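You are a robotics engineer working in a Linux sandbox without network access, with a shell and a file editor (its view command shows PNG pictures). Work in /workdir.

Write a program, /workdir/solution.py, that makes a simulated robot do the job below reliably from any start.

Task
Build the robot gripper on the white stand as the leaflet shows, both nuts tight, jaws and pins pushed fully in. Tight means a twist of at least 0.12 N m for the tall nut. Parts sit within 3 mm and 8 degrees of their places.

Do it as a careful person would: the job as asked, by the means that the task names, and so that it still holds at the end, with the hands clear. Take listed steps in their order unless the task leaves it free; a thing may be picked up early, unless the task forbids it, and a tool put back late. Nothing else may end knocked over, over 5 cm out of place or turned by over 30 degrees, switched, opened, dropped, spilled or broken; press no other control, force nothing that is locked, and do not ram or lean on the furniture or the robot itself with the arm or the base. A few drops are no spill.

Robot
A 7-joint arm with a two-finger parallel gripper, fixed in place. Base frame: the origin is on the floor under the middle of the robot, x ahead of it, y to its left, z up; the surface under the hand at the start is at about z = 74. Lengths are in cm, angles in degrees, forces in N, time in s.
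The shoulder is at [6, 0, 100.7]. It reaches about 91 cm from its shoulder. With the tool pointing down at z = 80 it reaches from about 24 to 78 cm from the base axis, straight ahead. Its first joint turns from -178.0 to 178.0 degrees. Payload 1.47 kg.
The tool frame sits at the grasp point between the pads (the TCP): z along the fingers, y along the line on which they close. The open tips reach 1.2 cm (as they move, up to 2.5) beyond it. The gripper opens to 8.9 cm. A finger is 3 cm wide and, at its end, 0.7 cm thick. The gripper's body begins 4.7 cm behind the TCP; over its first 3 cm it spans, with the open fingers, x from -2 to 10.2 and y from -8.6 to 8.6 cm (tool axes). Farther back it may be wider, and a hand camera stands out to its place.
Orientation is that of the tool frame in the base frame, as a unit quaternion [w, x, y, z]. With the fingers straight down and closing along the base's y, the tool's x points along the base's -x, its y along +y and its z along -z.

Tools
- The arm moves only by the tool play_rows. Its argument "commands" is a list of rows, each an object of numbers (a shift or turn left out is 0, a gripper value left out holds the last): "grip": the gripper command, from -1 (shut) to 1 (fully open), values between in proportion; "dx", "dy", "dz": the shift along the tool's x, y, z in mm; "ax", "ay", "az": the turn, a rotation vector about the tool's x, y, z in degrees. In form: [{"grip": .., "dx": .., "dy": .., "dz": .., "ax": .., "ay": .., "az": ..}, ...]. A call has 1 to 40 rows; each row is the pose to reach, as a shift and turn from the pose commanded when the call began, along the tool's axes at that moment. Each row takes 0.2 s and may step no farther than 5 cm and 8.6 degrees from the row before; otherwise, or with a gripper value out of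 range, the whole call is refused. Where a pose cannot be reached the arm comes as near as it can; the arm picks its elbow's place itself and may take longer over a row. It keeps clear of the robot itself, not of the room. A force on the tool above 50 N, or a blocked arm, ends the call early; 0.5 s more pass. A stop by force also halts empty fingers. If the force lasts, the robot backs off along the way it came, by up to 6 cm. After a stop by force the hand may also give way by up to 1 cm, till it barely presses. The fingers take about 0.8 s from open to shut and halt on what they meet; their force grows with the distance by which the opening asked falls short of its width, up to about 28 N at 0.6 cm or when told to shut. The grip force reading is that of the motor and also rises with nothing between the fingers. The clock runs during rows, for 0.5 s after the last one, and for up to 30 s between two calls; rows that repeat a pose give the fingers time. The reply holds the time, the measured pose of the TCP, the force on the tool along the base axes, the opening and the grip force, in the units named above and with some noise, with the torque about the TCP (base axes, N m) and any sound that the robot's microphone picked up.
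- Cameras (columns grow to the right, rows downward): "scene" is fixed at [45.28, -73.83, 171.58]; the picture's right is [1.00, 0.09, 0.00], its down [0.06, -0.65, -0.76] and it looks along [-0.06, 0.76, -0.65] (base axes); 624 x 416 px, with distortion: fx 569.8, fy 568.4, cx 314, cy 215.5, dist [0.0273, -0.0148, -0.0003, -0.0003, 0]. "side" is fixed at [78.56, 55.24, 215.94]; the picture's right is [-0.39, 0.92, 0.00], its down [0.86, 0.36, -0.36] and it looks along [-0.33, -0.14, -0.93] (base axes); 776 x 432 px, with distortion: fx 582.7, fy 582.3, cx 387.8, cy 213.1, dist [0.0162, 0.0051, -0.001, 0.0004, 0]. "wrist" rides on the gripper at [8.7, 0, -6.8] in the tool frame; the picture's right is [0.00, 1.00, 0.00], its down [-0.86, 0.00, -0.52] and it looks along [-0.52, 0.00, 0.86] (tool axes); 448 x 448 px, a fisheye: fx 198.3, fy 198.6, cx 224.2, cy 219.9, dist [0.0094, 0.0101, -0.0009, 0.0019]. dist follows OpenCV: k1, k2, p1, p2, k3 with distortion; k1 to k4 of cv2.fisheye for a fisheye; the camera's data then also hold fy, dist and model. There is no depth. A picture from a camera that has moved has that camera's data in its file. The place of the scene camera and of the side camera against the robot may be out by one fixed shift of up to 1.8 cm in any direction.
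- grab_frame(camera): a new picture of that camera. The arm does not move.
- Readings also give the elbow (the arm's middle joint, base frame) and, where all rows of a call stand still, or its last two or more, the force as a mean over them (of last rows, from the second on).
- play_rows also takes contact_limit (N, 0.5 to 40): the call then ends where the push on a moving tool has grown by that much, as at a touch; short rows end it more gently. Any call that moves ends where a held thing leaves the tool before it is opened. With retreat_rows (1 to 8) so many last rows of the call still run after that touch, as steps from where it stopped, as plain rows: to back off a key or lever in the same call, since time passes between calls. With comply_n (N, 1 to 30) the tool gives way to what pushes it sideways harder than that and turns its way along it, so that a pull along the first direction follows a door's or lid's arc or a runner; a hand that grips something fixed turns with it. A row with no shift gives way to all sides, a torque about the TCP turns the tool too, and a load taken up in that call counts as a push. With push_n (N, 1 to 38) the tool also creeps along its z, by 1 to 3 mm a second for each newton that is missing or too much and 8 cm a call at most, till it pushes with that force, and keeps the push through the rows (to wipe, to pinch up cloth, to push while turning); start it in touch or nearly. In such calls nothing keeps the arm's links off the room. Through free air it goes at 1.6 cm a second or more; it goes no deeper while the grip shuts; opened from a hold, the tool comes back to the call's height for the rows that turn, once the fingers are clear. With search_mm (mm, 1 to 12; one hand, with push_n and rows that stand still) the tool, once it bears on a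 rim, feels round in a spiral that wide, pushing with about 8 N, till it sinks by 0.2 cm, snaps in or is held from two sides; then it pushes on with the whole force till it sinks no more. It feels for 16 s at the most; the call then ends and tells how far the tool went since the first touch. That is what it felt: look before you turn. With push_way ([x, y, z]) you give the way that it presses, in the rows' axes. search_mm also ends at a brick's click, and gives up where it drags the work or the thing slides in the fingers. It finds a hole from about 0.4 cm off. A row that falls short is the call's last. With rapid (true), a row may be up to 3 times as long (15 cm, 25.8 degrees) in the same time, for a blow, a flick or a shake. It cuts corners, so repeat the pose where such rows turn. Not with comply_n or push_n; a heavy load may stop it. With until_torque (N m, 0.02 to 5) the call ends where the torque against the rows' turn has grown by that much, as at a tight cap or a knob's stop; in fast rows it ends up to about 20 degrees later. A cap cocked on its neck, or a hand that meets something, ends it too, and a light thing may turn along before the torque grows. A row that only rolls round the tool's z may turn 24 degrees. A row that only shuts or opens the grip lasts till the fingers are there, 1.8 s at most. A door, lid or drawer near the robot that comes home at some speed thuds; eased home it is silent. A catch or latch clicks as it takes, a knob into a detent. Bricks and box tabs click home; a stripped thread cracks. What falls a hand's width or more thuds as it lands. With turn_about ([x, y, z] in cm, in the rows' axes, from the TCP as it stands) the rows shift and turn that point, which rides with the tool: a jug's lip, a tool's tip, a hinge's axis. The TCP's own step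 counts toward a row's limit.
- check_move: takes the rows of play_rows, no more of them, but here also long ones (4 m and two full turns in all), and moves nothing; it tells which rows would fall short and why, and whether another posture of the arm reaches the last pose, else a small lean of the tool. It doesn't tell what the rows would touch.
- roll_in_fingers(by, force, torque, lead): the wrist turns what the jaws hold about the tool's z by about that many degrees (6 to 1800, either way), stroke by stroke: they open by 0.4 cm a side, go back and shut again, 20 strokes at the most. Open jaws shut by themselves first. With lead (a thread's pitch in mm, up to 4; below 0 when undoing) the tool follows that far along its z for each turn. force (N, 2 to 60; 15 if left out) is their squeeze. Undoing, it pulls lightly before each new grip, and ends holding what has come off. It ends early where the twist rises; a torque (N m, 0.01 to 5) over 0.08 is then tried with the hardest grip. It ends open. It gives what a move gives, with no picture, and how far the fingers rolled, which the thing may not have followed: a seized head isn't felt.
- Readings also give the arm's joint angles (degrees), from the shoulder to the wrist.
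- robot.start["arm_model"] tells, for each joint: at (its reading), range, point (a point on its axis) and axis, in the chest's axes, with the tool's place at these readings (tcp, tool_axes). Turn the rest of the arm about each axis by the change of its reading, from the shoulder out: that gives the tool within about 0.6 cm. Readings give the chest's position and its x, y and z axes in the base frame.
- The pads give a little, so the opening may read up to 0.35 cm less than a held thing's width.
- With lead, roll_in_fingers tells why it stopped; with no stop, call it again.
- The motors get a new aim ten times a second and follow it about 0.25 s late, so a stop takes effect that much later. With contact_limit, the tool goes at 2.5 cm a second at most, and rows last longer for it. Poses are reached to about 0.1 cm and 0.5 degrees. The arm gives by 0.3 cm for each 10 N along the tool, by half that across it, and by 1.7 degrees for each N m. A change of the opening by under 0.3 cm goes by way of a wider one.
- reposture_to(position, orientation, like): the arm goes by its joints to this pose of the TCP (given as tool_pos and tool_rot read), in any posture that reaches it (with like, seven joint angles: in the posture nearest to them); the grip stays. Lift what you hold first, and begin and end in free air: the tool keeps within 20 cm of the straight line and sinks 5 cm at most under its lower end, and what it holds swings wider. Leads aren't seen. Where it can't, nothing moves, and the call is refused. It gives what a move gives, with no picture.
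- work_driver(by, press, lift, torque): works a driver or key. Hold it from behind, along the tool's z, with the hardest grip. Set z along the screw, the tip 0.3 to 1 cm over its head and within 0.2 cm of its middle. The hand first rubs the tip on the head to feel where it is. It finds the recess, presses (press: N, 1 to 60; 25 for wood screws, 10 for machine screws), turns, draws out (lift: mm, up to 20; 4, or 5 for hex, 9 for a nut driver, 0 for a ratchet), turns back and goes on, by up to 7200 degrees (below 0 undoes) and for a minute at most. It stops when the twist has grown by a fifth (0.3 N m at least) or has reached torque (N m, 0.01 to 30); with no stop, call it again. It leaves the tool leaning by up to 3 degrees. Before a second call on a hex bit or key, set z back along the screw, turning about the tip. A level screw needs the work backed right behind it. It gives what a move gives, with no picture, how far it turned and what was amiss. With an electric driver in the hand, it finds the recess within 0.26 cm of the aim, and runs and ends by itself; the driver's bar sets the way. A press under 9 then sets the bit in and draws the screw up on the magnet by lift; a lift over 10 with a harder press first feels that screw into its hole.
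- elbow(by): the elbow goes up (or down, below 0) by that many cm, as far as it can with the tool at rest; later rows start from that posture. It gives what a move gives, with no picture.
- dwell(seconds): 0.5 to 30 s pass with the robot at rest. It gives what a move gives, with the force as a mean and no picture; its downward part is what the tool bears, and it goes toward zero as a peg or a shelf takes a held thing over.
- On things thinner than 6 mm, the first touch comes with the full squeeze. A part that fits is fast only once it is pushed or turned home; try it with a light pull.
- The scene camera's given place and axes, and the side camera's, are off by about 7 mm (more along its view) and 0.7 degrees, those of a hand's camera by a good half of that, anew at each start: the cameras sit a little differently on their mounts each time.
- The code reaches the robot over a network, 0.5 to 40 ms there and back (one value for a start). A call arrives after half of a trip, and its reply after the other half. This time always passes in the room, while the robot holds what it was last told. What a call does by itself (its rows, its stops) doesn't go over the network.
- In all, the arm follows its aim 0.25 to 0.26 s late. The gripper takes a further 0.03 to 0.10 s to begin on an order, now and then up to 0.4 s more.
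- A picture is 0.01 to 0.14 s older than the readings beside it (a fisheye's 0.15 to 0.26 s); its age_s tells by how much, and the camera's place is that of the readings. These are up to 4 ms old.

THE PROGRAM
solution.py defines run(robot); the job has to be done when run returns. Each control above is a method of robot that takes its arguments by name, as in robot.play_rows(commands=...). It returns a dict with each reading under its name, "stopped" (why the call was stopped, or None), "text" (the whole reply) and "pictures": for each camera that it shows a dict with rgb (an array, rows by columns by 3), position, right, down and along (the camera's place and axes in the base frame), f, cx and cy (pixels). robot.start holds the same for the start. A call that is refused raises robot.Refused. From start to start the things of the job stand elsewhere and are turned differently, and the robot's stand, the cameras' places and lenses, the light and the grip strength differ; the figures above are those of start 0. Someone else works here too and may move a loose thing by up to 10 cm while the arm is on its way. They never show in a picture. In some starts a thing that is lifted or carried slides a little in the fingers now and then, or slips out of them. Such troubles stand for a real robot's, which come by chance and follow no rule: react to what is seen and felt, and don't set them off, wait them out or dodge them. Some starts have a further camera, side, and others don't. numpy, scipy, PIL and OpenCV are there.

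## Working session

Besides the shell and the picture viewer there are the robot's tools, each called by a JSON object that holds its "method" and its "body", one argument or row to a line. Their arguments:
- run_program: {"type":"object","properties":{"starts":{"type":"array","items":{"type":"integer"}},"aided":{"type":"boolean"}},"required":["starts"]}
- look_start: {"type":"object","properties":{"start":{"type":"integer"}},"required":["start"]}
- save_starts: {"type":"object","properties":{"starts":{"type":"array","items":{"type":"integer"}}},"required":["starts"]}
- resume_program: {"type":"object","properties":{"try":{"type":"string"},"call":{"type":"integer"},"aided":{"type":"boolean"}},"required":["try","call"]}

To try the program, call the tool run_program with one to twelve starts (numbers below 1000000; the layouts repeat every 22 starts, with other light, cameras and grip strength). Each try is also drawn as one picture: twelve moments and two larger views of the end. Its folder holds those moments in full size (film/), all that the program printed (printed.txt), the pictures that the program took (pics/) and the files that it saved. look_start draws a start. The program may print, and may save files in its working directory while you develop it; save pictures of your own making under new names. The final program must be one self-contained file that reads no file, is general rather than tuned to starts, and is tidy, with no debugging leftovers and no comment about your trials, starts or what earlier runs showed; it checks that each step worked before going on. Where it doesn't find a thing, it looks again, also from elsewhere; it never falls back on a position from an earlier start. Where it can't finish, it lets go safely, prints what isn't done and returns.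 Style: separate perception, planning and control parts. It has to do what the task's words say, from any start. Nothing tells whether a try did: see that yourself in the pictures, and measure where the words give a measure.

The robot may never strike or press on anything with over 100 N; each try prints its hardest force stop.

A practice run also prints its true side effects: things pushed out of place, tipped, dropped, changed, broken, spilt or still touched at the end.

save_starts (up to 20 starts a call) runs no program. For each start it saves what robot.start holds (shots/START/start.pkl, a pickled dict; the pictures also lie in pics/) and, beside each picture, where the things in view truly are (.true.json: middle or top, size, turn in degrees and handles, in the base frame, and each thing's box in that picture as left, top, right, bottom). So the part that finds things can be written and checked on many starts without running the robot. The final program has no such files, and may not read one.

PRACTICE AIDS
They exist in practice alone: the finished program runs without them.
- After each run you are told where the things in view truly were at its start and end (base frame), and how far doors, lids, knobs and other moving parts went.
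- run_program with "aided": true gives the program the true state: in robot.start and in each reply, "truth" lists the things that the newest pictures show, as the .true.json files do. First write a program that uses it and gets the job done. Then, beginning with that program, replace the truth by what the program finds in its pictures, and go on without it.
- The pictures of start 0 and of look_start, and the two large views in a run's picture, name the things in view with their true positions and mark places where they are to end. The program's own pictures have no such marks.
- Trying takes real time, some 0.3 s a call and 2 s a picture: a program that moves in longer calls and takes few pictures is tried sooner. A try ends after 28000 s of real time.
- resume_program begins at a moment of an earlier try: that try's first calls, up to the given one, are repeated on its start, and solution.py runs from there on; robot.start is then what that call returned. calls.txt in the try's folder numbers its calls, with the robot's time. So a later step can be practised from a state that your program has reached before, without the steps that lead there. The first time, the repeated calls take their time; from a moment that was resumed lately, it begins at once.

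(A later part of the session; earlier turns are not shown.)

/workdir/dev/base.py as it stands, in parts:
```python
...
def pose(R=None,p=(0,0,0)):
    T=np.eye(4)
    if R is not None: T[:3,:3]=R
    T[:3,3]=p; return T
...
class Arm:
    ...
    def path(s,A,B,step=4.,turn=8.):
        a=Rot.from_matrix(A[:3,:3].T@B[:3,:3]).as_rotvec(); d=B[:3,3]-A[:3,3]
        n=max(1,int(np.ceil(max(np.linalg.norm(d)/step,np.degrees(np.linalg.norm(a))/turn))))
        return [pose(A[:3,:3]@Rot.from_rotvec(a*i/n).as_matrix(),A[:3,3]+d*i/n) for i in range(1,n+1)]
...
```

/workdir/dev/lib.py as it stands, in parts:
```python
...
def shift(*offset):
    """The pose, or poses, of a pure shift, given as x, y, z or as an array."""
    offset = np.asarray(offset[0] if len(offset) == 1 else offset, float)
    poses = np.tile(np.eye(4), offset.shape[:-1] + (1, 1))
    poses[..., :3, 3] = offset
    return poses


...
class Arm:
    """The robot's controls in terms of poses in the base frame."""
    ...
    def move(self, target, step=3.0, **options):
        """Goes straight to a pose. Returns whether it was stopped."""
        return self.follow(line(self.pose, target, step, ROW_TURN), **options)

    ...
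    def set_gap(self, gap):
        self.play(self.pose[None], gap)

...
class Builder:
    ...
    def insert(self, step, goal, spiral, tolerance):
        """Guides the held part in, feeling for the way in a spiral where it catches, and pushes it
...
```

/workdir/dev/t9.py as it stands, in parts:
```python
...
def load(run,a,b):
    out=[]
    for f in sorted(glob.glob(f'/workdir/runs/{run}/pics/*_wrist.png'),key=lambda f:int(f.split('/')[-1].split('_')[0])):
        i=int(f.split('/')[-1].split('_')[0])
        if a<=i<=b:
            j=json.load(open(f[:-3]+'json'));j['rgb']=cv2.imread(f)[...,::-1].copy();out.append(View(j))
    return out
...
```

View /workdir/pics/v.png

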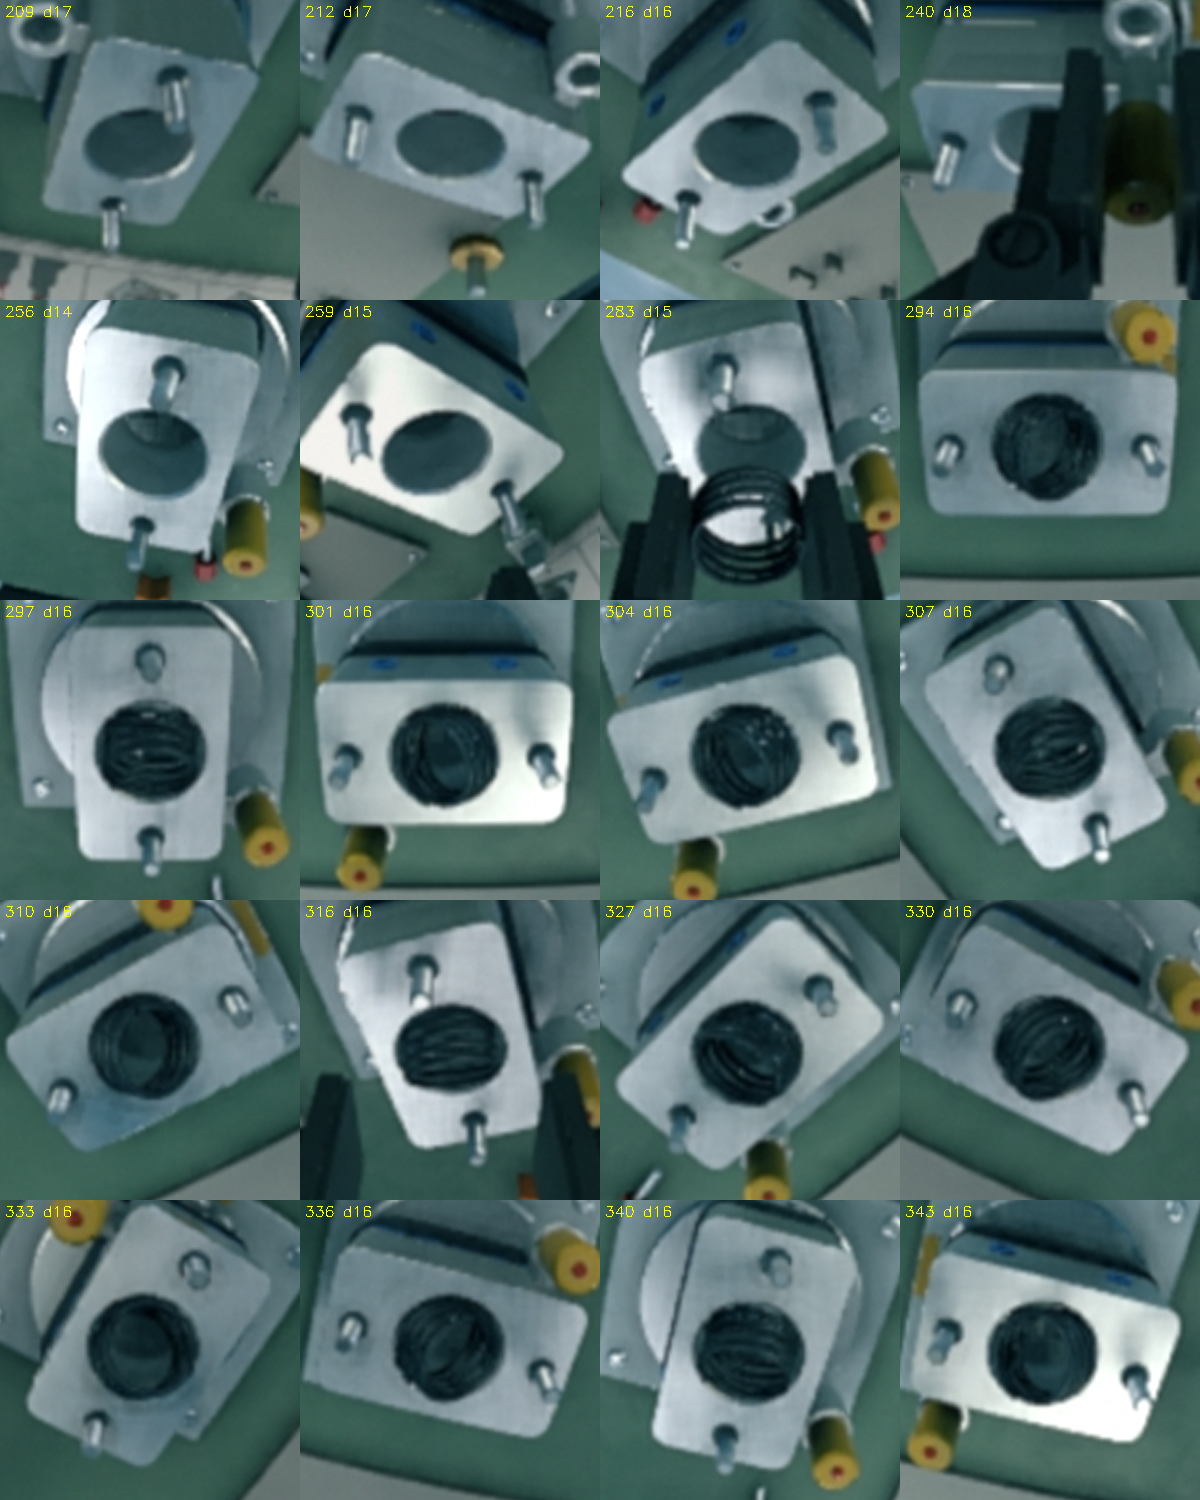

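```bash
cd /workdir && cat build.sh dev/rec.py && cat src/40_arm.py && grep -n -A32 "^def slide_in_fingers" src/21_locate.py
```

```text
#!/bin/bash
# concatenates src/*.py into dev/lib.py; "final" writes solution.py without note(...) lines; "dev [args]" writes the logging stub
cd /workdir; python3 - "$1" "$2" <<'P'
import glob,sys,re
s='\n\n\n'.join(open(f).read().strip('\n') for f in sorted(glob.glob('src/*.py')))+'\n'
open('dev/lib.py','w').write(s)
f=''.join(l for l in s.splitlines(True) if not re.search(r'\bnote\(',l))
open('dev/final.py','w').write(f)
if sys.argv[1]=='final': open('solution.py','w').write(f)
if sys.argv[1]=='dev': open('solution.py','w').write(f"import sys\nsys.path.insert(0,'/workdir/dev')\nimport rec\ndef run(robot):\n    rec.main(robot,{sys.argv[2]})\n")
P
"""development harness: logs notes/calls, saves builder state before each step"""
import os;os.environ['OPENBLAS_NUM_THREADS']='1'
import lib,pickle,time,resource,numpy as np,cv2,copy
np.set_printoptions(precision=2,suppress=True,linewidth=200)
from lib import *
NAME={'adapter plate':'adapter','flat gasket':'gasket','gripper housing':'housing','return spring':'spring','gripper piston':'piston','piston sensor':'sensor','jaw guide':'guide','base jaw':'jaw','gripper finger':'finger','locking pin':'pin','finger pad':'pad','tall nut':'nut'}
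def slim(v):
    d={k:x for k,x in v.__dict__.items() if k not in('tones','colour_bins','edge_distances')}
    for k in('rgb','usable'):d[k]=cv2.imencode('.png',d[k])[1]
    return d
def fat(d):
    v=View.__new__(View);v.__dict__.update(d)
    for k in('rgb','usable'):setattr(v,k,cv2.imdecode(d[k],-1))
    return v
def state(b):
    s=b.scene;return dict(stand=s.stand,leaflet=s.leaflet,poses=[p.pose for p in s.parts],fitted={k:s.parts.index(p) for k,p in s.fitted.items()},E=b.arm.camera_error,grey=b.arm.grey,pose=b.arm.pose)
def scene_of(d):
    s=Scene(d['stand'],d['leaflet'])
    for p,T in zip(s.parts,d['poses']):p.pose=T
    s.fitted={k:s.parts[i] for k,i in d['fitted'].items()};return s
def notes(run):
    import glob
    f=open(glob.glob(f'/workdir/runs/{run}')[0]+'/notes.pkl','rb');out=[]
    while True:
        try:out.append(pickle.load(f))
        except Exception:return out
def inotes(run):
    import glob
    f=open(glob.glob(f'/workdir/runs/{run}')[0]+'/notes.pkl','rb')
    while True:
        try:yield pickle.load(f)
        except EOFError:return
class Done(BaseException):pass
CAP=[3000]
class Rec:
    def __init__(s,r):s.r=r;s.start=r.start;s.Refused=r.Refused;s.n=0;s.clock=0;s.truth=r.start.get('truth');s.f=open('rec.txt','w')
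    def __getattr__(s,k):
        def call(**kw):
            if s.clock>CAP[0] or os.path.exists('/workdir/STOP'):raise Done
            a={x:(len(y) if x=='commands' else np.round(y,2).tolist() if isinstance(y,list) else y) for x,y in kw.items()}
            try:r=getattr(s.r,k)(**kw)
            except s.Refused as e:print('REFUSED',k,a,e,file=s.f,flush=True);raise
            s.n+=1;s.clock=r.get('clock',s.clock)
            if k=='grab_frame':s.truth=r.get('truth')
            print(s.n,k,a,'=>',r.get('stopped') or '',' | '.join(l for l in r['text'].split('\n') if not l.startswith(('chest','elbow','joints allow','truth')))[:900] if k!='grab_frame' else '',file=s.f,flush=True)
            return r
        return call
def main(robot,resume=None,first=0,last=99,cap=2800,hook=None):
    CAP[0]=cap
    R=Rec(robot);log=open('log.txt','w');nf=open('notes.pkl','wb');st=int(os.getcwd().split('start')[-1].split('_')[0]);B=[];cnt=[0]
    def note(tag,*a,views=None,things=(),builder=None,**kw):
        if builder:B.append(builder);return
        if tag=='STEP':kw['kin']=B[0].kinematics;a+=(resource.getrusage(0).ru_maxrss//1000,)
        t=' '.join(f'{x:.2f}' if isinstance(x,(float,np.floating)) else str(x).strip() for x in a)
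        for k,T in things:
            c=[x for x in R.truth or () if NAME.get(x['name'])==k];m=apply(T,KINDS[k].solid.middle)
            if c:
                x=min(c,key=lambda x:np.linalg.norm(x['centre']-m));t+=f" TRUE{x['centre']-m} tilt {x['tilt']}/{angle_between(T[:3,2],Z):.0f}"
        print(f'#{cnt[0]} c{R.n} t{R.clock:.0f} cpu{time.process_time():.0f}',tag,t,file=log,flush=True);cnt[0]+=1
        pickle.dump(dict(tag=tag,a=a,n=R.n,views=[slim(v) for v in views or ()],things=things,truth=R.truth,state=state(B[0]) if B else None,**kw),nf);nf.flush()
        if tag=='STEP' and a[0]>=last:raise Done
    lib.note=note;lib.print=lambda *a:None
    try:
        if resume:
            d=next(n for n in inotes(f'{resume}_start{st}') if n['tag']=='STEP' and n['a'][0]==first);R.n=d['n'];K=d['kin'];d=d['state']
            b=Builder(Arm(R),K,scene_of(d));b.arm.camera_error,b.arm.grey,b.arm.pose=d['E'],d['grey'],d['pose'];B.append(b);hook and hook(b);b.build();b.stand_clear()
        else:lib.run(R)
        B[0].arm.picture()
    except Done:pass
    except Exception:
        import traceback;print('CRASH',traceback.format_exc(),file=log,flush=True)
    note('END',[s.title for s in B[0].undone()][:2])
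# ======================================================================================
# Control
# ======================================================================================

GAPS = (0.0, 0.82, 2.19, 4.48, 6.7, 8.9)
GRIP_COMMANDS = (-1.0, -0.8, -0.5, 0.0, 0.5, 1.0)
MOST_ROWS = 24
ROW_TURN = 7.0


class Mishap(Exception):
    """Something did not go as planned; the step can be tried again."""


def pose_in(reading):
    w, x, y, z = reading["tool_rot"]
    return shift(reading["tool_pos"]) @ turn(Rotation.from_quat([x, y, z, w]).as_rotvec(degrees=True))


class Arm:
    """The robot's controls in terms of poses in the base frame."""

    def __init__(self, robot):
        self.robot, self.reading = robot, robot.start
        self.pose = pose_in(robot.start)       # as last commanded
        self.camera_error = np.eye(4)
        self.grey = None
        self.felt_slip = False

    @property
    def measured(self):
        return pose_in(self.reading)

    @property
    def joints(self):
        return np.array(self.reading["joint angles"])

    @property
    def gap(self):
        return self.reading["finger_gap"]

    @property
    def bumped(self):
        """Whether the last call was stopped by more than the nearness of the robot's own body."""
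        return bool(self.reading["stopped"]) and "robot's body" not in self.reading["stopped"]

    def command(self, control, **arguments):
        """Calls one of the robot's controls. Returns why it was stopped, if it was."""
        self.reading = control(**arguments)
        if "left the tool" in (self.reading["stopped"] or ""):
            self.pose, self.felt_slip = self.measured, True
            raise Mishap("the part has slipped out of the fingers")
        return self.reading["stopped"]

    def play(self, poses, gap=None, **options):
        """Runs through poses in one call. Returns whether it was stopped on the way."""
        rows = []
        for pose in inverse(self.pose) @ poses:
            values = np.r_[10 * pose[:3, 3], rotation_vector(pose)].tolist()
            rows.append(dict(zip(("dx", "dy", "dz", "ax", "ay", "az"), values)))
        if gap is not None:
            rows[0]["grip"] = float(np.interp(gap, GAPS, GRIP_COMMANDS))
        stopped = self.command(self.robot.play_rows, commands=rows, **options)
        way = np.vstack([self.pose[None], line(self.pose, poses[-1], 0.01, 0.1)])
        distances, angles = separation(self.measured, way)
        nearest = (distances + 0.05 * angles).argmin() if stopped else -1
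        gave_way = ("push_n" in options or "now the measured" in (stopped or "")
                    or distances[nearest] > 0.4 or angles[nearest] > 3)
        self.pose = self.measured if gave_way else way[nearest]
        return bool(stopped)

    def follow(self, poses, **options):
        """Runs through any number of poses. Returns whether it was stopped."""
        for first in range(0, len(poses), MOST_ROWS):
            distance, angle = separation(self.pose, poses[first])
            if distance > 4.9 or angle > 8.5:
                raise Mishap("the arm does not reach its aim")
            if self.play(np.array(poses[first:first + MOST_ROWS]), **options):
                return True
        return False

    def move(self, target, step=3.0, **options):
        """Goes straight to a pose. Returns whether it was stopped."""
        return self.follow(line(self.pose, target, step, ROW_TURN), **options)

    def is_at(self, pose):
        distance, angle = separation(self.measured, pose)
        return distance < 0.5 and angle < 3

    def set_gap(self, gap):
        self.play(self.pose[None], gap)

    def press(self, way, force, rows=5, aside=(0, 0, 0), **options):
        """Creeps along a direction till it pushes with a force, with or without a step aside."""
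        self.play(np.array([shift(aside) @ self.pose] * rows), push_n=force,
                  push_way=(way @ self.pose[:3, :3]).tolist(), **options)

    def swing_to(self, target, joints):
        """Goes by the joints to a pose, with the elbow on top or, if the robot's own body is in
        the way of that, to either side. Returns whether the robot found a way."""
        x, y, z, w = Rotation.from_matrix(target[:3, :3]).as_quat()
        for aside in (0, 30, 55, 80, -30, -55):
            like = joints + aside * np.sign(joints[0]) * np.array([-1, 0, 1, 0, 0, 0, 0])
            try:
                stopped = self.command(self.robot.reposture_to, position=target[:3, 3].tolist(),
                                       orientation=[w, x, y, z], like=like.tolist())
            except self.robot.Refused:
                continue
            self.pose = self.measured if stopped else target
            if self.bumped:
                raise Mishap(stopped)
            if not stopped:
                return True
        return False

    def roll(self, **options):
        """Turns what is between the fingers, stroke by stroke. Returns whether the twist rose."""
        stopped = self.command(self.robot.roll_in_fingers, **options)
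        self.pose = self.measured
        return bool(stopped)

    def rest(self, seconds):
        self.command(self.robot.dwell, seconds=seconds)

    def picture(self):
        """A view from the hand's camera, once the arm has come to rest."""
        self.rest(0.5)
        view = View(self.robot.grab_frame(camera="wrist")["pictures"]["wrist"])
        view.ride_on_hand(self.reading["tool_pos"], self.gap, self.camera_error)
        view.grey = self.grey
        return view
301:def slide_in_fingers(kind, pose, view, scene):
302-    """The pose of a held part, if the hand's camera shows that it has slid down or along between
303-    the pads, or tipped there; otherwise None."""
304-    closing = view.tool[:3, 1]
305-    down = unit(closing * closing[2] - Z)
306-    ways, slides, tips = lattice((0, 90, -90), np.arange(-0.12, 2.5, 0.06), (-15, -8, 0, 8, 15)
307-                                 ).reshape(-1, 3, 1).transpose(1, 0, 2)
308-    moves = slides * rotate(turn(ways * closing), down[None])[:, 0]
309-    poses = shift(moves) @ turn_about(apply(pose, kind.solid.middle), tips * closing) @ pose
310-    finder = Finder(kind, [view], scene)
311-    merits = np.array([[fit.quality] for batch in np.split(poses, 3)
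312-                       for fit in finder.fits(shift(-NEAR_SIGHT_BIAS * down) @ batch)])
313-    merits -= 0.007 * np.abs(tips) + 0.04 * slides + 0.03 * (ways != 0)
314-    best = merits.argmax()
315-    if merits[best] < merits[(slides < 0.15) & (tips == 0)].max() + 0.02 or slides[best] < 0.15:
316-        return None
317-    return poses[best]
```

```bash
cd /workdir && ./build.sh dev "cap=440"
```

```text
(no output)
```

{"method": "run_program", "body": {
  "starts": [5013],
  "aided": true
}}

```text
start 5013: the program ran to its end; ended at 441 s after 304 calls; force stops 0; side effects: none; picture: runs/041_start5013/film.png
truly, at the start (base frame, cm): adapter plate middle [58.8, 1.4, 75.1], turned -10.0 degrees; flat gasket middle [51.6, 10.9, 75.8], turned -88.0 degrees; gripper housing middle [52.8, 30.8, 76.2], turned 115.0 degrees; return spring middle [38.5, 22.9, 75.6], turned -42.0 degrees; gripper piston middle [37.2, 2.9, 76.5], turned 21.0 degrees; piston sensor middle [47.8, 20.3, 77.0], turned -153.0 degrees; jaw guide middle [48.7, -30.7, 75.8], turned 164.0 degrees; base jaw middle [32.9, -46.8, 76.8], turned -125.0 degrees; gripper finger middle [30.9, -41.3, 77.1], turned -136.0 degrees; locking pin middle [35.2, -15.6, 74.7], turned -80.0 degrees; finger pad middle [46.0, -49.4, 75.8], turned 93.0 degrees; base jaw middle [56.3, -12.6, 76.0], turned 163.0 degrees; gripper finger middle [30.0, -33.6, 77.1], turned 140.0 degrees; locking pin middle [61.3, -39.3, 74.7], turned -170.0 degrees; finger pad middle [30.5, -13.0, 75.0], turned -173.0 degrees; tall nut middle [27.8, -29.3, 75.3], turned 102.0 degrees
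truly, at the end (base frame, cm): adapter plate middle [47.0, -12.1, 77.5], turned -90.0 degrees; flat gasket middle [47.0, -12.0, 78.2], turned 90.0 degrees; gripper housing middle [47.0, -13.1, 80.1], turned -90.0 degrees; return spring middle [47.1, -12.0, 79.7], turned -111.0 degrees; gripper piston middle [37.2, 2.9, 76.5], turned 21.0 degrees; piston sensor middle [44.4, -15.6, 80.9], turned 97.0 degrees; jaw guide middle [48.7, -30.7, 75.8], turned 164.0 degrees; base jaw middle [32.9, -46.8, 76.8], turned -125.0 degrees; gripper finger middle [30.9, -41.3, 77.1], turned -136.0 degrees; locking pin middle [35.2, -15.6, 74.7], turned -80.0 degrees; finger pad middle [46.0, -49.4, 75.8], turned 93.0 degrees; base jaw middle [46.0, -41.1, 76.8], turned 120.0 degrees; gripper finger middle [30.0, -33.6, 77.1], turned 140.0 degrees; locking pin middle [61.3, -39.3, 74.7], turned -170.0 degrees; finger pad middle [30.5, -13.0, 75.0], turned -173.0 degrees; tall nut middle [27.8, -29.3, 75.3], turned 102.0 degrees
```

```bash
cd /workdir && grep -A14 "STEP 4" runs/041_start5013/log.txt | cut -c1-170; echo; for r in runs/01[57]_* runs/02[18]_*; do awk -v r=${r#runs/} '/STEP 4 /{f=1} /STEP 5 /{f=0} f&&($5=="in"||$5=="press"||$5=="search"||$5=="slid"){s=s" | "; for(i=5;i<=NF&&i<=11;i++)s=s" "$i} f&&$5=="plan"&&$7=="True"{s=s" lean "$10" "$11} END{print r,s}' $r/log.txt | cut -c1-170; done
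```

```text
#65 c277 t403 cpu47 STEP 4 spring 311
#66 c287 t415 cpu47 locate spring 0.51 0.54 0.10 75.93 TRUE[0.03 0.07 0.01] tilt 0/0
#67 c287 t415 cpu47 plan spring True 1.35 3.00 0.00 0.00
#68 c293 t422 cpu48 before 0.47 0.64 1.00 TRUE[0.03 0.07 0.01] tilt 0/0
#69 c295 t425 cpu48 shut 2.97 3.00 [ 0.05 -0.03  0.02] [-0.4, 0.4, -0.3]
#70 c300 t435 cpu49 ready 2.97 TRUE[0.03 0.04 0.08] tilt 0/0
#71 c303 t440 cpu49 in False -0.03 [0.7, 0.6, 0.1]
#72 c304 t441 cpu49 END ['spring', 'piston']

015_start31  lean 0.00 0.00 lean 0.00 0.00 |  in False 0.07 [0.1, 0.5, 0.7]
015_start32  lean 19.71 0.00 |  in False 0.03 [0.1, 0.4, -0.4]
015_start33  lean 0.00 0.00 |  in False -0.00 [0.2, 0.3, 0.8]
015_start34  lean 0.00 0.00 |  in False -0.04 [0.6, -0.2, 0.0]
015_start36  lean 0.00 0.00 |  in False 0.00 [-0.1, -0.7, -0.6]
015_start38  lean 0.00 0.00 |  in False 0.00 [-0.2, -0.6, -1.5]
015_start39  lean 0.00 0.00 |  in False -0.01 [0.0, -0.1, 0.3]
015_start40  lean 0.00 0.00 |  in False -0.05 [0.1, 0.2, 0.1]
015_start41  lean 0.00 0.00 |  in False 0.00 [0.3, -0.1, -0.3]
015_start42  lean 0.00 0.00 |  in False 0.02 [0.0, 0.3, 0.0]
015_start43  lean 0.00 0.00 |  in False -0.06 [0.8, -0.1, -0.5]
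017_start22  lean 5.47 30.00 |  in True 0.18 [5.0, -9.7, 1.8]
017_start23  lean 28.62 0.00 |  in False -0.04 [0.1, 0.1, -0.1]
017_start24  lean 0.00 0.00 |  in False 0.03 [0.0, -0.4, 0.2]
017_start25  lean 0.00 0.00 |  in False -0.01 [-1.0, -0.4, 0.1]
017_start26  lean 15.00 15.00 |  in False 0.06 [0.1, -0.5, -0.4]
017_start27  lean 4.04 30.00 |  in False -0.06 [-0.3, 0.0, 0.2]
017_start28  lean 0.00 0.00 |  in False 0.09 [0.1, 0.6, -1.1]
017_start29  lean 0.00 0.00 |  in True 0.57 [0.7, -0.3, 0.3] |  press -0.15 [-1.9, -2.9, 8.4] None
017_start30  lean 0.00 0.00 |  in False -0.05 [-0.4, 0.4, 0.0]
017_start35  lean 0.00 0.00 |  in False -0.03 [0.0, -0.3, -0.4]
017_start37  lean 0.00 0.00 |  in False -0.04 [0.7, 0.6, 0.4]
021_start1021  lean 0.00 0.00 |  in False -0.01 [-0.3, 0.4, -0.2]
021_start50  lean 0.00 0.00 |  in False -0.04 [-0.2, 0.4, 0.5]
021_start51  lean 0.00 0.00 |  in False 0.06 [-0.1, 0.3, -0.4]
021_start52  lean 0.00 0.00 |  in False 0.02 [0.4, 0.1, -1.2]
021_start53  lean 0.00 0.00 |  in False -0.00 [0.1, -0.3, -1.5]
021_start54  lean 19.04 0.00 |  in False 0.03 [0.1, -0.3, -0.4]
021_start55  lean 0.00 0.00 |  in False 0.02 [0.2, -0.6, -0.6]
021_start56  lean 0.00 0.00 |  in False -0.03 [0.0, -0.6, -0.1]
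021_start57  lean 0.00 0.00 |  in False 0.04 [0.2, -0.7, 0.0]
021_start58  lean 0.00 0.00 |  slid 0.24 0.00 TRUE[ 0.07 0.06 -0.01] |  in False 0.00 [0.3, 0.1, -0.4]
021_start59  lean 0.00 0.00 |  in False -0.04 [-0.1, 0.4, -0.5]
028_start2003  lean 29.11 0.00 |  in False -0.05 [0.4, 0.3, 0.1]
028_start2004  lean 0.00 0.00 |  in False -0.07 [0.6, -0.5, 0.3]
028_start2005  lean 28.01 0.00 |  in False 0.02 [-0.3, 0.3, -0.6]
028_start2008  lean 0.00 0.00 |  in False -0.11 [0.0, 0.5, -0.3]
028_start2012  lean 18.48 0.00 |  in False -0.07 [0.5, -0.1, -0.1]
028_start2013  lean 0.00 0.00 |  in False 0.04 [-0.2, -0.4, 0.1]
028_start2015  lean 0.00 0.00 |  in False -0.05 [0.0, -0.2, -0.1]
028_start2017  lean 0.00 0.00 |  in False -0.09 [-0.3, -0.2, 0.6]
028_start23  lean 28.69 0.00 |  in False -0.01 [-0.2, -0.8, 1.0]
028_start29  lean 0.00 0.00 lean 0.00 0.00 |  in False -0.07 [0.3, -0.1, -1.1]
028_start34  lean 0.00 0.00 |  in False -0.01 [-0.3, -0.2, 0.3]
```

```bash
cd /workdir && cat > solution.py <<'E'
import sys
sys.path.insert(0,'/workdir/dev')
import numpy as np
from lib import *
np.set_printoptions(precision=2,suppress=True,linewidth=200)
def show(robot,tag):
    robot.dwell(seconds=0.5)
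    r=robot.grab_frame(camera='wrist')
    print(tag,r['tool_pos'],r['tool_rot'],r['finger_gap'],r['ft_force'])
    for t in r.get('truth') or ():
        if t['name'] in('return spring','gripper housing'): print('   ',t['name'],np.array(t['centre']),t.get('tilt'),t.get('size'))
def run(robot):
    print(robot.start['stopped'],robot.start['tool_pos'],robot.start['finger_gap'])
    arm=Arm(robot)
    show(robot,'held')
    arm.set_gap(4.2)
    show(robot,'open')
    arm.move(arm.pose@shift(-4*Z),step=1.2)
    show(robot,'back')
E
cat runs/040_start5013/pics/283_wrist.json | python -c "
import json,sys,numpy as np
j=json.load(sys.stdin);R=np.array([j['right'],j['down'],j['along']]).T
C=np.array([[0,1,0],[-.856,0,-.517],[-.517,0,.856]]).T
T=R@C.T;print(np.round(T,3),j['position']-T@[8.7,0,-6.8])"
```

```text
[[ 0.966 -0.259 -0.003]
 [-0.259 -0.966  0.   ]
 [-0.003  0.001 -1.   ]] [ 47.04526312 -11.9389017   87.27513705]
```

{"method": "resume_program", "body": {
  "try": "040_start5013",
  "call": 253,
  "aided": true
}}

```text
start 5013: the program crashed; ended at 376 s after 2 calls; force stops 0; side effects: pg housing is still touched; pg spring is still touched; picture: runs/042_start5013/film.png
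truly, at the start (base frame, cm): adapter plate middle [58.8, 1.4, 75.1], turned -10.0 degrees; flat gasket middle [51.6, 10.9, 75.8], turned -88.0 degrees; gripper housing middle [52.8, 30.8, 76.2], turned 115.0 degrees; return spring middle [38.5, 22.9, 75.6], turned -42.0 degrees; gripper piston middle [37.2, 2.9, 76.5], turned 21.0 degrees; piston sensor middle [47.8, 20.3, 77.0], turned -153.0 degrees; jaw guide middle [48.7, -30.7, 75.8], turned 164.0 degrees; base jaw middle [32.9, -46.8, 76.8], turned -125.0 degrees; gripper finger middle [30.9, -41.3, 77.1], turned -136.0 degrees; locking pin middle [35.2, -15.6, 74.7], turned -80.0 degrees; finger pad middle [46.0, -49.4, 75.8], turned 93.0 degrees; base jaw middle [56.3, -12.6, 76.0], turned 163.0 degrees; gripper finger middle [30.0, -33.6, 77.1], turned 140.0 degrees; locking pin middle [61.3, -39.3, 74.7], turned -170.0 degrees; finger pad middle [30.5, -13.0, 75.0], turned -173.0 degrees; tall nut middle [27.8, -29.3, 75.3], turned 102.0 degrees
truly, at the end (base frame, cm): adapter plate middle [47.0, -12.0, 77.5], turned -90.0 degrees; flat gasket middle [47.0, -12.0, 78.2], turned 90.0 degrees; gripper housing middle [47.0, -13.1, 80.1], turned -90.0 degrees; return spring middle [47.5, -12.0, 82.7], turned -90.0 degrees; gripper piston middle [37.2, 2.9, 76.5], turned 21.0 degrees; piston sensor middle [44.3, -15.6, 80.9], turned 82.0 degrees; jaw guide middle [48.7, -30.7, 75.8], turned 164.0 degrees; base jaw middle [32.9, -46.8, 76.8], turned -125.0 degrees; gripper finger middle [30.9, -41.3, 77.1], turned -136.0 degrees; locking pin middle [35.2, -15.6, 74.7], turned -80.0 degrees; finger pad middle [46.0, -49.4, 75.8], turned 93.0 degrees; base jaw middle [61.7, -18.2, 76.0], turned 162.0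 degrees; gripper finger middle [30.0, -33.6, 77.1], turned 140.0 degrees; locking pin middle [61.3, -39.3, 74.7], turned -170.0 degrees; finger pad middle [30.5, -13.0, 75.0], turned -173.0 degrees; tall nut middle [27.8, -29.3, 75.3], turned 102.0 degrees
None [47.23, -11.97, 84.61] 2.87
Traceback (most recent call last):
  File "solution.py", line 15, in run
    show(robot,'held')
    ~~~~^^^^^^^^^^^^^^
  File "solution.py", line 9, in show
    print(tag,r['tool_pos'],r['tool_rot'],r['finger_gap'],r['ft_force'])
              ~^^^^^^^^^^^^
KeyError: 'tool_pos'
```

```bash
cd /workdir && python - <<'E'
s=open('solution.py').read()
s=s.replace("    robot.dwell(seconds=0.5)\n","    q=robot.dwell(seconds=0.5)\n").replace("print(tag,r['tool_pos'],r['tool_rot'],r['finger_gap'],r['ft_force'])","print(tag,q['tool_pos'],q['tool_rot'],q['finger_gap'],q['grip_force'],q['ft_force'])")
open('solution.py','w').write(s)
E
```

```text
(no output)
```

{"method": "resume_program", "body": {
  "try": "040_start5013",
  "call": 253,
  "aided": true
}}

```text
start 5013: the program ran to its end; ended at 381 s after 8 calls; force stops 0; side effects: none; picture: runs/043_start5013/film.png
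truly, at the start (base frame, cm): adapter plate middle [58.8, 1.4, 75.1], turned -10.0 degrees; flat gasket middle [51.6, 10.9, 75.8], turned -88.0 degrees; gripper housing middle [52.8, 30.8, 76.2], turned 115.0 degrees; return spring middle [38.5, 22.9, 75.6], turned -42.0 degrees; gripper piston middle [37.2, 2.9, 76.5], turned 21.0 degrees; piston sensor middle [47.8, 20.3, 77.0], turned -153.0 degrees; jaw guide middle [48.7, -30.7, 75.8], turned 164.0 degrees; base jaw middle [32.9, -46.8, 76.8], turned -125.0 degrees; gripper finger middle [30.9, -41.3, 77.1], turned -136.0 degrees; locking pin middle [35.2, -15.6, 74.7], turned -80.0 degrees; finger pad middle [46.0, -49.4, 75.8], turned 93.0 degrees; base jaw middle [56.3, -12.6, 76.0], turned 163.0 degrees; gripper finger middle [30.0, -33.6, 77.1], turned 140.0 degrees; locking pin middle [61.3, -39.3, 74.7], turned -170.0 degrees; finger pad middle [30.5, -13.0, 75.0], turned -173.0 degrees; tall nut middle [27.8, -29.3, 75.3], turned 102.0 degrees
truly, at the end (base frame, cm): adapter plate middle [47.0, -12.0, 77.5], turned -90.0 degrees; gripper housing middle [47.0, -13.1, 80.1], turned -90.0 degrees; return spring middle [47.0, -12.0, 82.1], turned -93.0 degrees; gripper piston middle [37.2, 2.9, 76.5], turned 21.0 degrees; piston sensor middle [44.3, -15.6, 80.9], turned 82.0 degrees; jaw guide middle [48.7, -30.7, 75.8], turned 164.0 degrees; base jaw middle [32.9, -46.8, 76.8], turned -125.0 degrees; gripper finger middle [30.9, -41.3, 77.1], turned -136.0 degrees; locking pin middle [35.2, -15.6, 74.7], turned -80.0 degrees; finger pad middle [46.0, -49.4, 75.8], turned 93.0 degrees; base jaw middle [61.7, -18.2, 76.0], turned 162.0 degrees; gripper finger middle [30.0, -33.6, 77.1], turned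 140.0 degrees; locking pin middle [61.3, -39.3, 74.7], turned -170.0 degrees; finger pad middle [30.5, -13.0, 75.0], turned -173.0 degrees; tall nut middle [27.8, -29.3, 75.3], turned 102.0 degrees; tall nut middle [39.6, -44.5, 76.1], turned -31.0 degrees
None [47.23, -11.97, 84.61] 2.87
held [47.23, -11.97, 84.61] [0.009, 0.989, -0.129, 0.069] 2.87 28.1 [1.0, -0.1, 1.2]
    gripper housing [ 47.  -13.1  80.1] 0 [6.9, 7.8, 3.6]
    return spring [ 47.5 -12.   82.7] 8 [3.0, 3.0, 1.6]
open [47.21, -11.97, 84.5] [0.009, 0.989, -0.129, 0.069] 4.19 0.1 [-0.4, 0.0, -0.4]
    gripper housing [ 47.  -13.1  80.1] 0 [6.9, 7.8, 3.6]
    return spring [ 47.  -12.   82.1] 40 [3.0, 3.0, 1.6]
back [46.71, -11.89, 88.44] [0.009, 0.989, -0.129, 0.069] 4.19 0.1 [0.3, -0.1, -0.2]
    gripper housing [ 47.  -13.1  80.1] 0 [6.9, 7.8, 3.6]
    return spring [ 47.  -12.   82.1] 40 [3.0, 3.0, 1.6]
```

{"method": "resume_program", "body": {
  "try": "040_start5013",
  "call": 249,
  "aided": true
}}

```text
start 5013: the program ran to its end; ended at 376 s after 8 calls; force stops 0; side effects: none; picture: runs/044_start5013/film.png
truly, at the start (base frame, cm): adapter plate middle [58.8, 1.4, 75.1], turned -10.0 degrees; flat gasket middle [51.6, 10.9, 75.8], turned -88.0 degrees; gripper housing middle [52.8, 30.8, 76.2], turned 115.0 degrees; return spring middle [38.5, 22.9, 75.6], turned -42.0 degrees; gripper piston middle [37.2, 2.9, 76.5], turned 21.0 degrees; piston sensor middle [47.8, 20.3, 77.0], turned -153.0 degrees; jaw guide middle [48.7, -30.7, 75.8], turned 164.0 degrees; base jaw middle [32.9, -46.8, 76.8], turned -125.0 degrees; gripper finger middle [30.9, -41.3, 77.1], turned -136.0 degrees; locking pin middle [35.2, -15.6, 74.7], turned -80.0 degrees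; finger pad middle [46.0, -49.4, 75.8], turned 93.0 degrees; base jaw middle [56.3, -12.6, 76.0], turned 163.0 degrees; gripper finger middle [30.0, -33.6, 77.1], turned 140.0 degrees; locking pin middle [61.3, -39.3, 74.7], turned -170.0 degrees; finger pad middle [30.5, -13.0, 75.0], turned -173.0 degrees; tall nut middle [27.8, -29.3, 75.3], turned 102.0 degrees
truly, at the end (base frame, cm): adapter plate middle [47.0, -12.0, 77.5], turned -90.0 degrees; flat gasket middle [47.0, -12.0, 78.2], turned 90.0 degrees; gripper housing middle [47.0, -13.1, 80.1], turned -90.0 degrees; return spring middle [47.0, -12.0, 79.7], turned -115.0 degrees; gripper piston middle [37.2, 2.9, 76.5], turned 21.0 degrees; piston sensor middle [44.3, -15.6, 80.9], turned 82.0 degrees; jaw guide middle [48.7, -30.7, 75.8], turned 164.0 degrees; base jaw middle [32.9, -46.8, 76.8], turned -125.0 degrees; gripper finger middle [30.9, -41.3, 77.1], turned -136.0 degrees; locking pin middle [35.2, -15.6, 74.7], turned -80.0 degrees; finger pad middle [46.0, -49.4, 75.8], turned 93.0 degrees; base jaw middle [61.7, -18.2, 76.0], turned 162.0 degrees; gripper finger middle [30.0, -33.6, 77.1], turned 140.0 degrees; locking pin middle [61.3, -39.3, 74.7], turned -170.0 degrees; finger pad middle [30.5, -13.0, 75.0], turned -173.0 degrees; tall nut middle [27.8, -29.3, 75.3], turned 102.0 degrees
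None [47.13, -11.92, 87.25] 2.9
held [47.12, -11.92, 87.24] [0.0, 0.992, -0.13, -0.001] 2.9 28.1 [-0.9, -0.1, 0.5]
    gripper housing [ 47.  -13.1  80.1] 0 [6.9, 7.8, 3.6]
    return spring [ 47.1 -11.9  85.3] 0 [3.0, 3.0, 1.6]
open [47.13, -11.92, 87.24] [0.0, 0.992, -0.13, -0.001] 4.19 0.1 [-0.4, -0.7, -0.3]
    gripper housing [ 47.  -13.1  80.1] 0 [6.9, 7.8, 3.6]
    return spring [ 47.  -12.   79.7] 0 [3.0, 3.0, 1.6]
back [47.05, -11.94, 91.23] [0.0, 0.992, -0.13, -0.001] 4.19 0.1 [0.0, -0.3, 1.1]
    gripper housing [ 47.  -13.1  80.1] 0 [6.9, 7.8, 3.6]
    return spring [ 47.  -12.   79.7] 0 [3.0, 3.0, 1.6]
```

```bash
cd /workdir && cp dev/final_v6.py solution.py && cp -r src dev/src_v6 && grep -l slide_in_fingers dev/*.py; sed -n 1,215p src/21_locate.py; sed -n 290,300p src/21_locate.py
```

```text
dev/e1.py
dev/e2.py
dev/final.py
dev/final_v1.py
dev/final_v2.py
dev/final_v3.py
dev/final_v4.py
dev/final_v5.py
dev/final_v6.py
dev/lib.py
dev/lib_v1.py
dev/lib_v4.py
dev/t6.py
COLOUR_WEIGHT = 1.2
CHANCE_SUPPORT = 0.3
NEAR_SIGHT_BIAS = 0.08      # by how much a thing between the fingers seems higher than it is


@dataclass
class Fit:
    """A pose of a part, with the evidence for it in total and as a share of what is possible."""
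    pose: np.ndarray
    score: float
    edges: float
    colour: float
    shown: float

    @property
    def quality(self):
        return 0.7 * self.edges + 0.3 * self.colour


@cache
def attitudes(kind, lean):
    """Turns of a part that leave it within an angle of one of its ways of lying."""
    step = np.clip(np.degrees(0.9 / kind.solid.reach), 8, 20)
    if kind.symmetry == ROUND:
        ups = rotate(turn(np.arange(step, 180, step)[:, None] * Y), Z[None])[:, 0]
    else:
        ups = sphere_points(int(41253 / (1.3 * step) ** 2))
        ups = ups[ups[:, 0] + ups[:, 1] >= 0] if kind.symmetry == 2 else ups
    off = np.min([angle_between(ups, rest) for rest in kind.rests], axis=0)
    turns = []
    for up in [*kind.rests, *ups[(off <= lean) & (off > 0.4 * step)]]:
        period = 360
        if abs(up[2]) > 0.999:
            period = 360 / kind.symmetry if kind.symmetry else step
        yaws = np.linspace(0, period, round(period / step), endpoint=False)
        turns.append(turn(yaws[:, None] * Z) @ turn(swing(up, Z)))
    return np.vstack(turns)


def usual_lean(kind):
    """How far a part leans that rests on a mat's edge or the like."""
    return min(40, 120 / kind.solid.reach)


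class Finder:
    """Finds the pose of one kind of part in some views, given what else is known to be there."""

    def __init__(self, kind, views, scene, *without):
        self.kind, self.solid, self.views, self.scene = kind, kind.solid, views, scene
        self.materials = sorted({block.material for block in self.solid.filled})
        self.others, self.skyline = scene.things(*without), scene.skyline(*without)
        self.likeness = {}
        for view in views:
            expected = view.expected_materials(scene, *without)
            self.likeness[view] = np.array([view.likeness(m, expected) for m in self.materials])

    def search(self, around, radius, lean, guesses=()):
        """The best fit with the part's mark within a radius of a place."""
        supports = [partial(self.scene.ground, shrink=1)]
        under = around + 0.6 * self.solid.reach * sphere_points(30)
        if np.mean(self.skyline(under) > self.scene.ground(under) + 0.3) > 0.1:
            supports.append(self.skyline)
        poses = np.vstack([self._scan(around, radius, lean, support) for support in supports])
        for keep, reaches in ((14, (0.45, 0.35, 0.3)), (8, (0.3, 0.2, 0.15))):
            poses = self._align(poses, reaches)
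            poses = poses[np.argsort(-self._scores(poses)[0])[:keep]]
        finalists = []
        for pose in poses:
            if len(finalists) < 4 and not any(self.alike(pose, other) for other in finalists):
                finalists.append(pose)
        fits = [self.polish(pose) for pose in (*finalists, *guesses)]
        return max(fits, key=lambda fit: fit.score)

    def polish(self, pose):
        """The fit next to a pose; a part that seems to lie flat is taken to lie exactly so."""
        if self.kind.reversible and pose[2, 2] < 0:
            pose = pose @ turn_about(self.solid.middle, 180 * X)
        pose = refine(self.solid, pose, self.views, hidden_by=self.others)
        fit = self.judge(pose)
        up = pose[2, :3]
        rest = self.kind.nearest_rest(up)
        level = turn_about(apply(pose, self.solid.middle), swing(rotate(pose, rest), Z)) @ pose
        height = self._height_over_ground(level)
        if angle_between(up, rest) < 9 and abs(height) < 0.3:
            level = refine(self.solid, shift(0, 0, -height) @ level, self.views, (2, 1.5, 1.5),
                           LEVEL_ONLY, self.others)
            flat = self.judge(level)
            flat.score += 0.08 * abs(flat.score)
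            if flat.score > fit.score or angle_between(up, rest) * self.solid.reach < 4:
                return flat
        return fit

    def judge(self, pose):
        """The fit at just this pose, with a discount if a part is unlikely to lie so."""
        fit = self.evidence(pose)
        points = apply(pose, self.solid.points)
        sunk, afloat = -self._height_over_ground(pose), (points[:, 2] - self.skyline(points)).min()
        doubt = np.clip(0.5 * (sunk - 0.2), 0, 0.5) + np.clip(0.2 * (afloat - 0.2), 0, 0.25)
        doubt += 0.03 * (pose[2, 2] < -0.5)
        fit.score -= doubt * abs(fit.score)
        return fit

    def evidence(self, pose):
        return self.fits(pose[None])[0]

    def fits(self, poses):
        return [Fit(*values) for values in zip(poses, *self._scores(poses, exact=True))]

    def alike(self, a, b, distance=0.3, angle=12):
        """Whether two poses put the part in much the same place."""
        apart = np.linalg.norm(apply(a, self.solid.middle) - apply(b, self.solid.middle))
        return apart < distance and attitude_difference(self.kind, a, b) < angle

    def _height_over_ground(self, pose):
        points = apply(pose, self.solid.points)
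        return (points[:, 2] - self.scene.ground(points, 2)).min()

    def _sketch(self, view, poses, exact=False):
        """The outline and the faces that a view has of the part at each pose."""
        eyes = apply(inverse(poses), view.eye[None])[:, 0]
        if exact:
            outline, faces = self.solid.outline(eyes), self.solid.faces(eyes, 500)
            outline = [a[:, outline[2].any(0)] for a in outline]
        else:
            nearest = ((eyes - self.solid.middle) @ VIEW_DIRECTIONS.T).argmax(1)
            outline, faces = ([a[nearest] for a in sketch] for sketch in self.solid.sketches)
        return ((apply(poses, outline[0]), rotate(poses, outline[1]), outline[2]),
                (apply(poses, faces[0]), np.searchsorted(self.materials, faces[1][..., 0]), faces[2]))

    def _scan(self, around, radius, lean, support):
        """Tries attitudes on a grid of places, resting on a support; gives the best poses."""
        pitch = 0.22 + 0.04 * self.solid.reach
        steps = np.arange(-round(radius / pitch), round(radius / pitch) + 1) * pitch
        offsets = lattice(steps, steps, [0]).reshape(-1, 3)
        offsets = offsets[np.linalg.norm(offsets, axis=1) < radius + pitch / 2]
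        turns = shift(around) @ attitudes(self.kind, lean) @ shift(-self.kind.mark)
        scores, poses = [], []
        for batch in np.array_split(turns, min(len(turns), 1 + len(turns) * len(offsets) // 2500)):
            points = apply(batch, self.solid.points[:160]).astype(np.float32)
            lowest = np.argsort(points[..., 2], axis=1)[:, :80 if self.solid.high[2] > 2 else None]
            points = np.take_along_axis(points, lowest[..., None], 1)[:, None]
            ground = support(points[..., :2] + offsets[:, None, :2].astype(np.float32))
            moves = offsets + (ground - points[..., 2]).max(-1)[..., None] * Z
            total = sum(self._scan_view(view, batch, moves, around) for view in self.views)
            best = np.argsort(-total, axis=1)[:, :1 + 8 // len(turns)]
            index = np.arange(len(batch))[:, None], best
            scores.append(total[index].ravel())
            poses.append((shift(moves[index]) @ batch[:, None]).reshape(-1, 4, 4))
        return np.vstack(poses)[np.argsort(-np.concatenate(scores))[:48 if lean else 20]]

    def _scan_view(self, view, poses, moves, around):
        usual = np.median(moves, axis=1)
        (points, tangents, lengths), (spots, materials, areas) = self._sketch(view, shift(usual) @ poses)
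        height, width = view.usable.shape

        def cells(pixels):
            pixels = np.round(pixels).astype(np.int32)
            return pixels[..., 1] * width + pixels[..., 0]

        moved = cells(view.project(around + moves) - view.project(around + usual)[:, None])[..., None]
        pixels = view.project(points)
        way = view.project(points + 0.02 * tangents) - pixels
        direction = np.round(np.arctan2(way[..., 1], way[..., 0]) / np.pi * EDGE_DIRECTIONS)
        plane = (direction % EDGE_DIRECTIONS).astype(np.int32) * (height * width)
        tolerance = 0.7 + 0.15 * view.focal[0] / np.linalg.norm(around - view.eye)
        worth = np.r_[np.exp(-0.5 * (np.arange(255) / 8 / tolerance) ** 2) - 0.4, 0].astype(np.float32)
        edges = worth[view.edge_distances.take((plane + cells(pixels))[:, None] + moved, mode="clip")]
        plane = materials.astype(np.int32) * (height * width)
        colours = self.likeness[view].take((plane + cells(view.project(spots)))[:, None] + moved,
                                           mode="clip")
        return (edges @ lengths[..., None].astype(np.float32)
                + COLOUR_WEIGHT * colours @ areas[..., None].astype(np.float32))[..., 0]

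    def _align(self, poses, reaches):
        """Draws many poses at once toward the edges that lie within each reach in turn."""
        for reach in reaches:
            pivots = apply(poses, self.solid.middle[None])
            matrix, right = np.tile(6.0 * np.eye(6), (len(poses), 1, 1)), 0
            for view in self.views:
                span = max(1.5, reach * view.focal[0] / np.linalg.norm(pivots[0] - view.eye))
                rows, offsets, weights = edge_equations(view, *self._sketch(view, poses)[0],
                                                        pivots, span)
                weighted = np.swapaxes(rows * weights[..., None], 1, 2)
                matrix, right = matrix + weighted @ rows, right + weighted @ offsets[..., None]
            poses = nudge(1.3 * np.linalg.solve(matrix, right)[..., 0], pivots[:, 0]) @ poses
        return poses

    def _scores(self, poses, exact=False):
        """For each pose: the score, and the shares of its edges found, of its faces rightly
        coloured and of its edges in the pictures."""
        found = length = colour = area = whole = 1e-6
        for view in self.views:
            (points, tangents, lengths), (spots, materials, areas) = self._sketch(view, poses, exact)
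            whole += lengths.sum(1)
            if exact:
                lengths = lengths * in_sight(points, view.eye, self.others)
                areas = areas * in_sight(spots, view.eye, self.others)
            _, offsets, distinct, shown = view.match_edges(points, tangents, 1.5)
            found += (lengths * distinct * np.exp(-0.5 * (offsets / 0.8) ** 2)).sum(1)
            length += (lengths * shown).sum(1)
            pixels = view.project(spots)
            for index, likeness in enumerate(self.likeness[view]):
                colour += (areas * (materials == index) * look_up(likeness, pixels)).sum(1)
            area += (areas * view.shows(pixels)).sum(1)
        score = (found - CHANCE_SUPPORT * length + COLOUR_WEIGHT * colour) / len(self.views)
        return score, found / (length + 0.1), colour / (area + 0.01), length / whole


def attitude_difference(kind, a, b):
    """The angle between two poses of a part, not counting turns that change nothing."""
    if kind.symmetry == ROUND:
        return angle_between(a[:3, 2], b[:3, 2])
    return min(separation(a, b @ turn(360 / kind.symmetry * i * Z))[1] for i in range(kind.symmetry))


    for lean, (place, finder) in product((0, usual_lean(kind)), finders):
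        if len(finder.views) < 2:
            continue
        fit = finder.search(place, 0.5 + 0.25 * kind.solid.reach, lean)
        if overlap(kind, fit.pose, scene) < 0.25 and (best is None or fit.score > best.score):
            best = fit
            if best.quality > SURE_QUALITY:
                break
    return best if best and best.quality > LEAST_QUALITY else None
```

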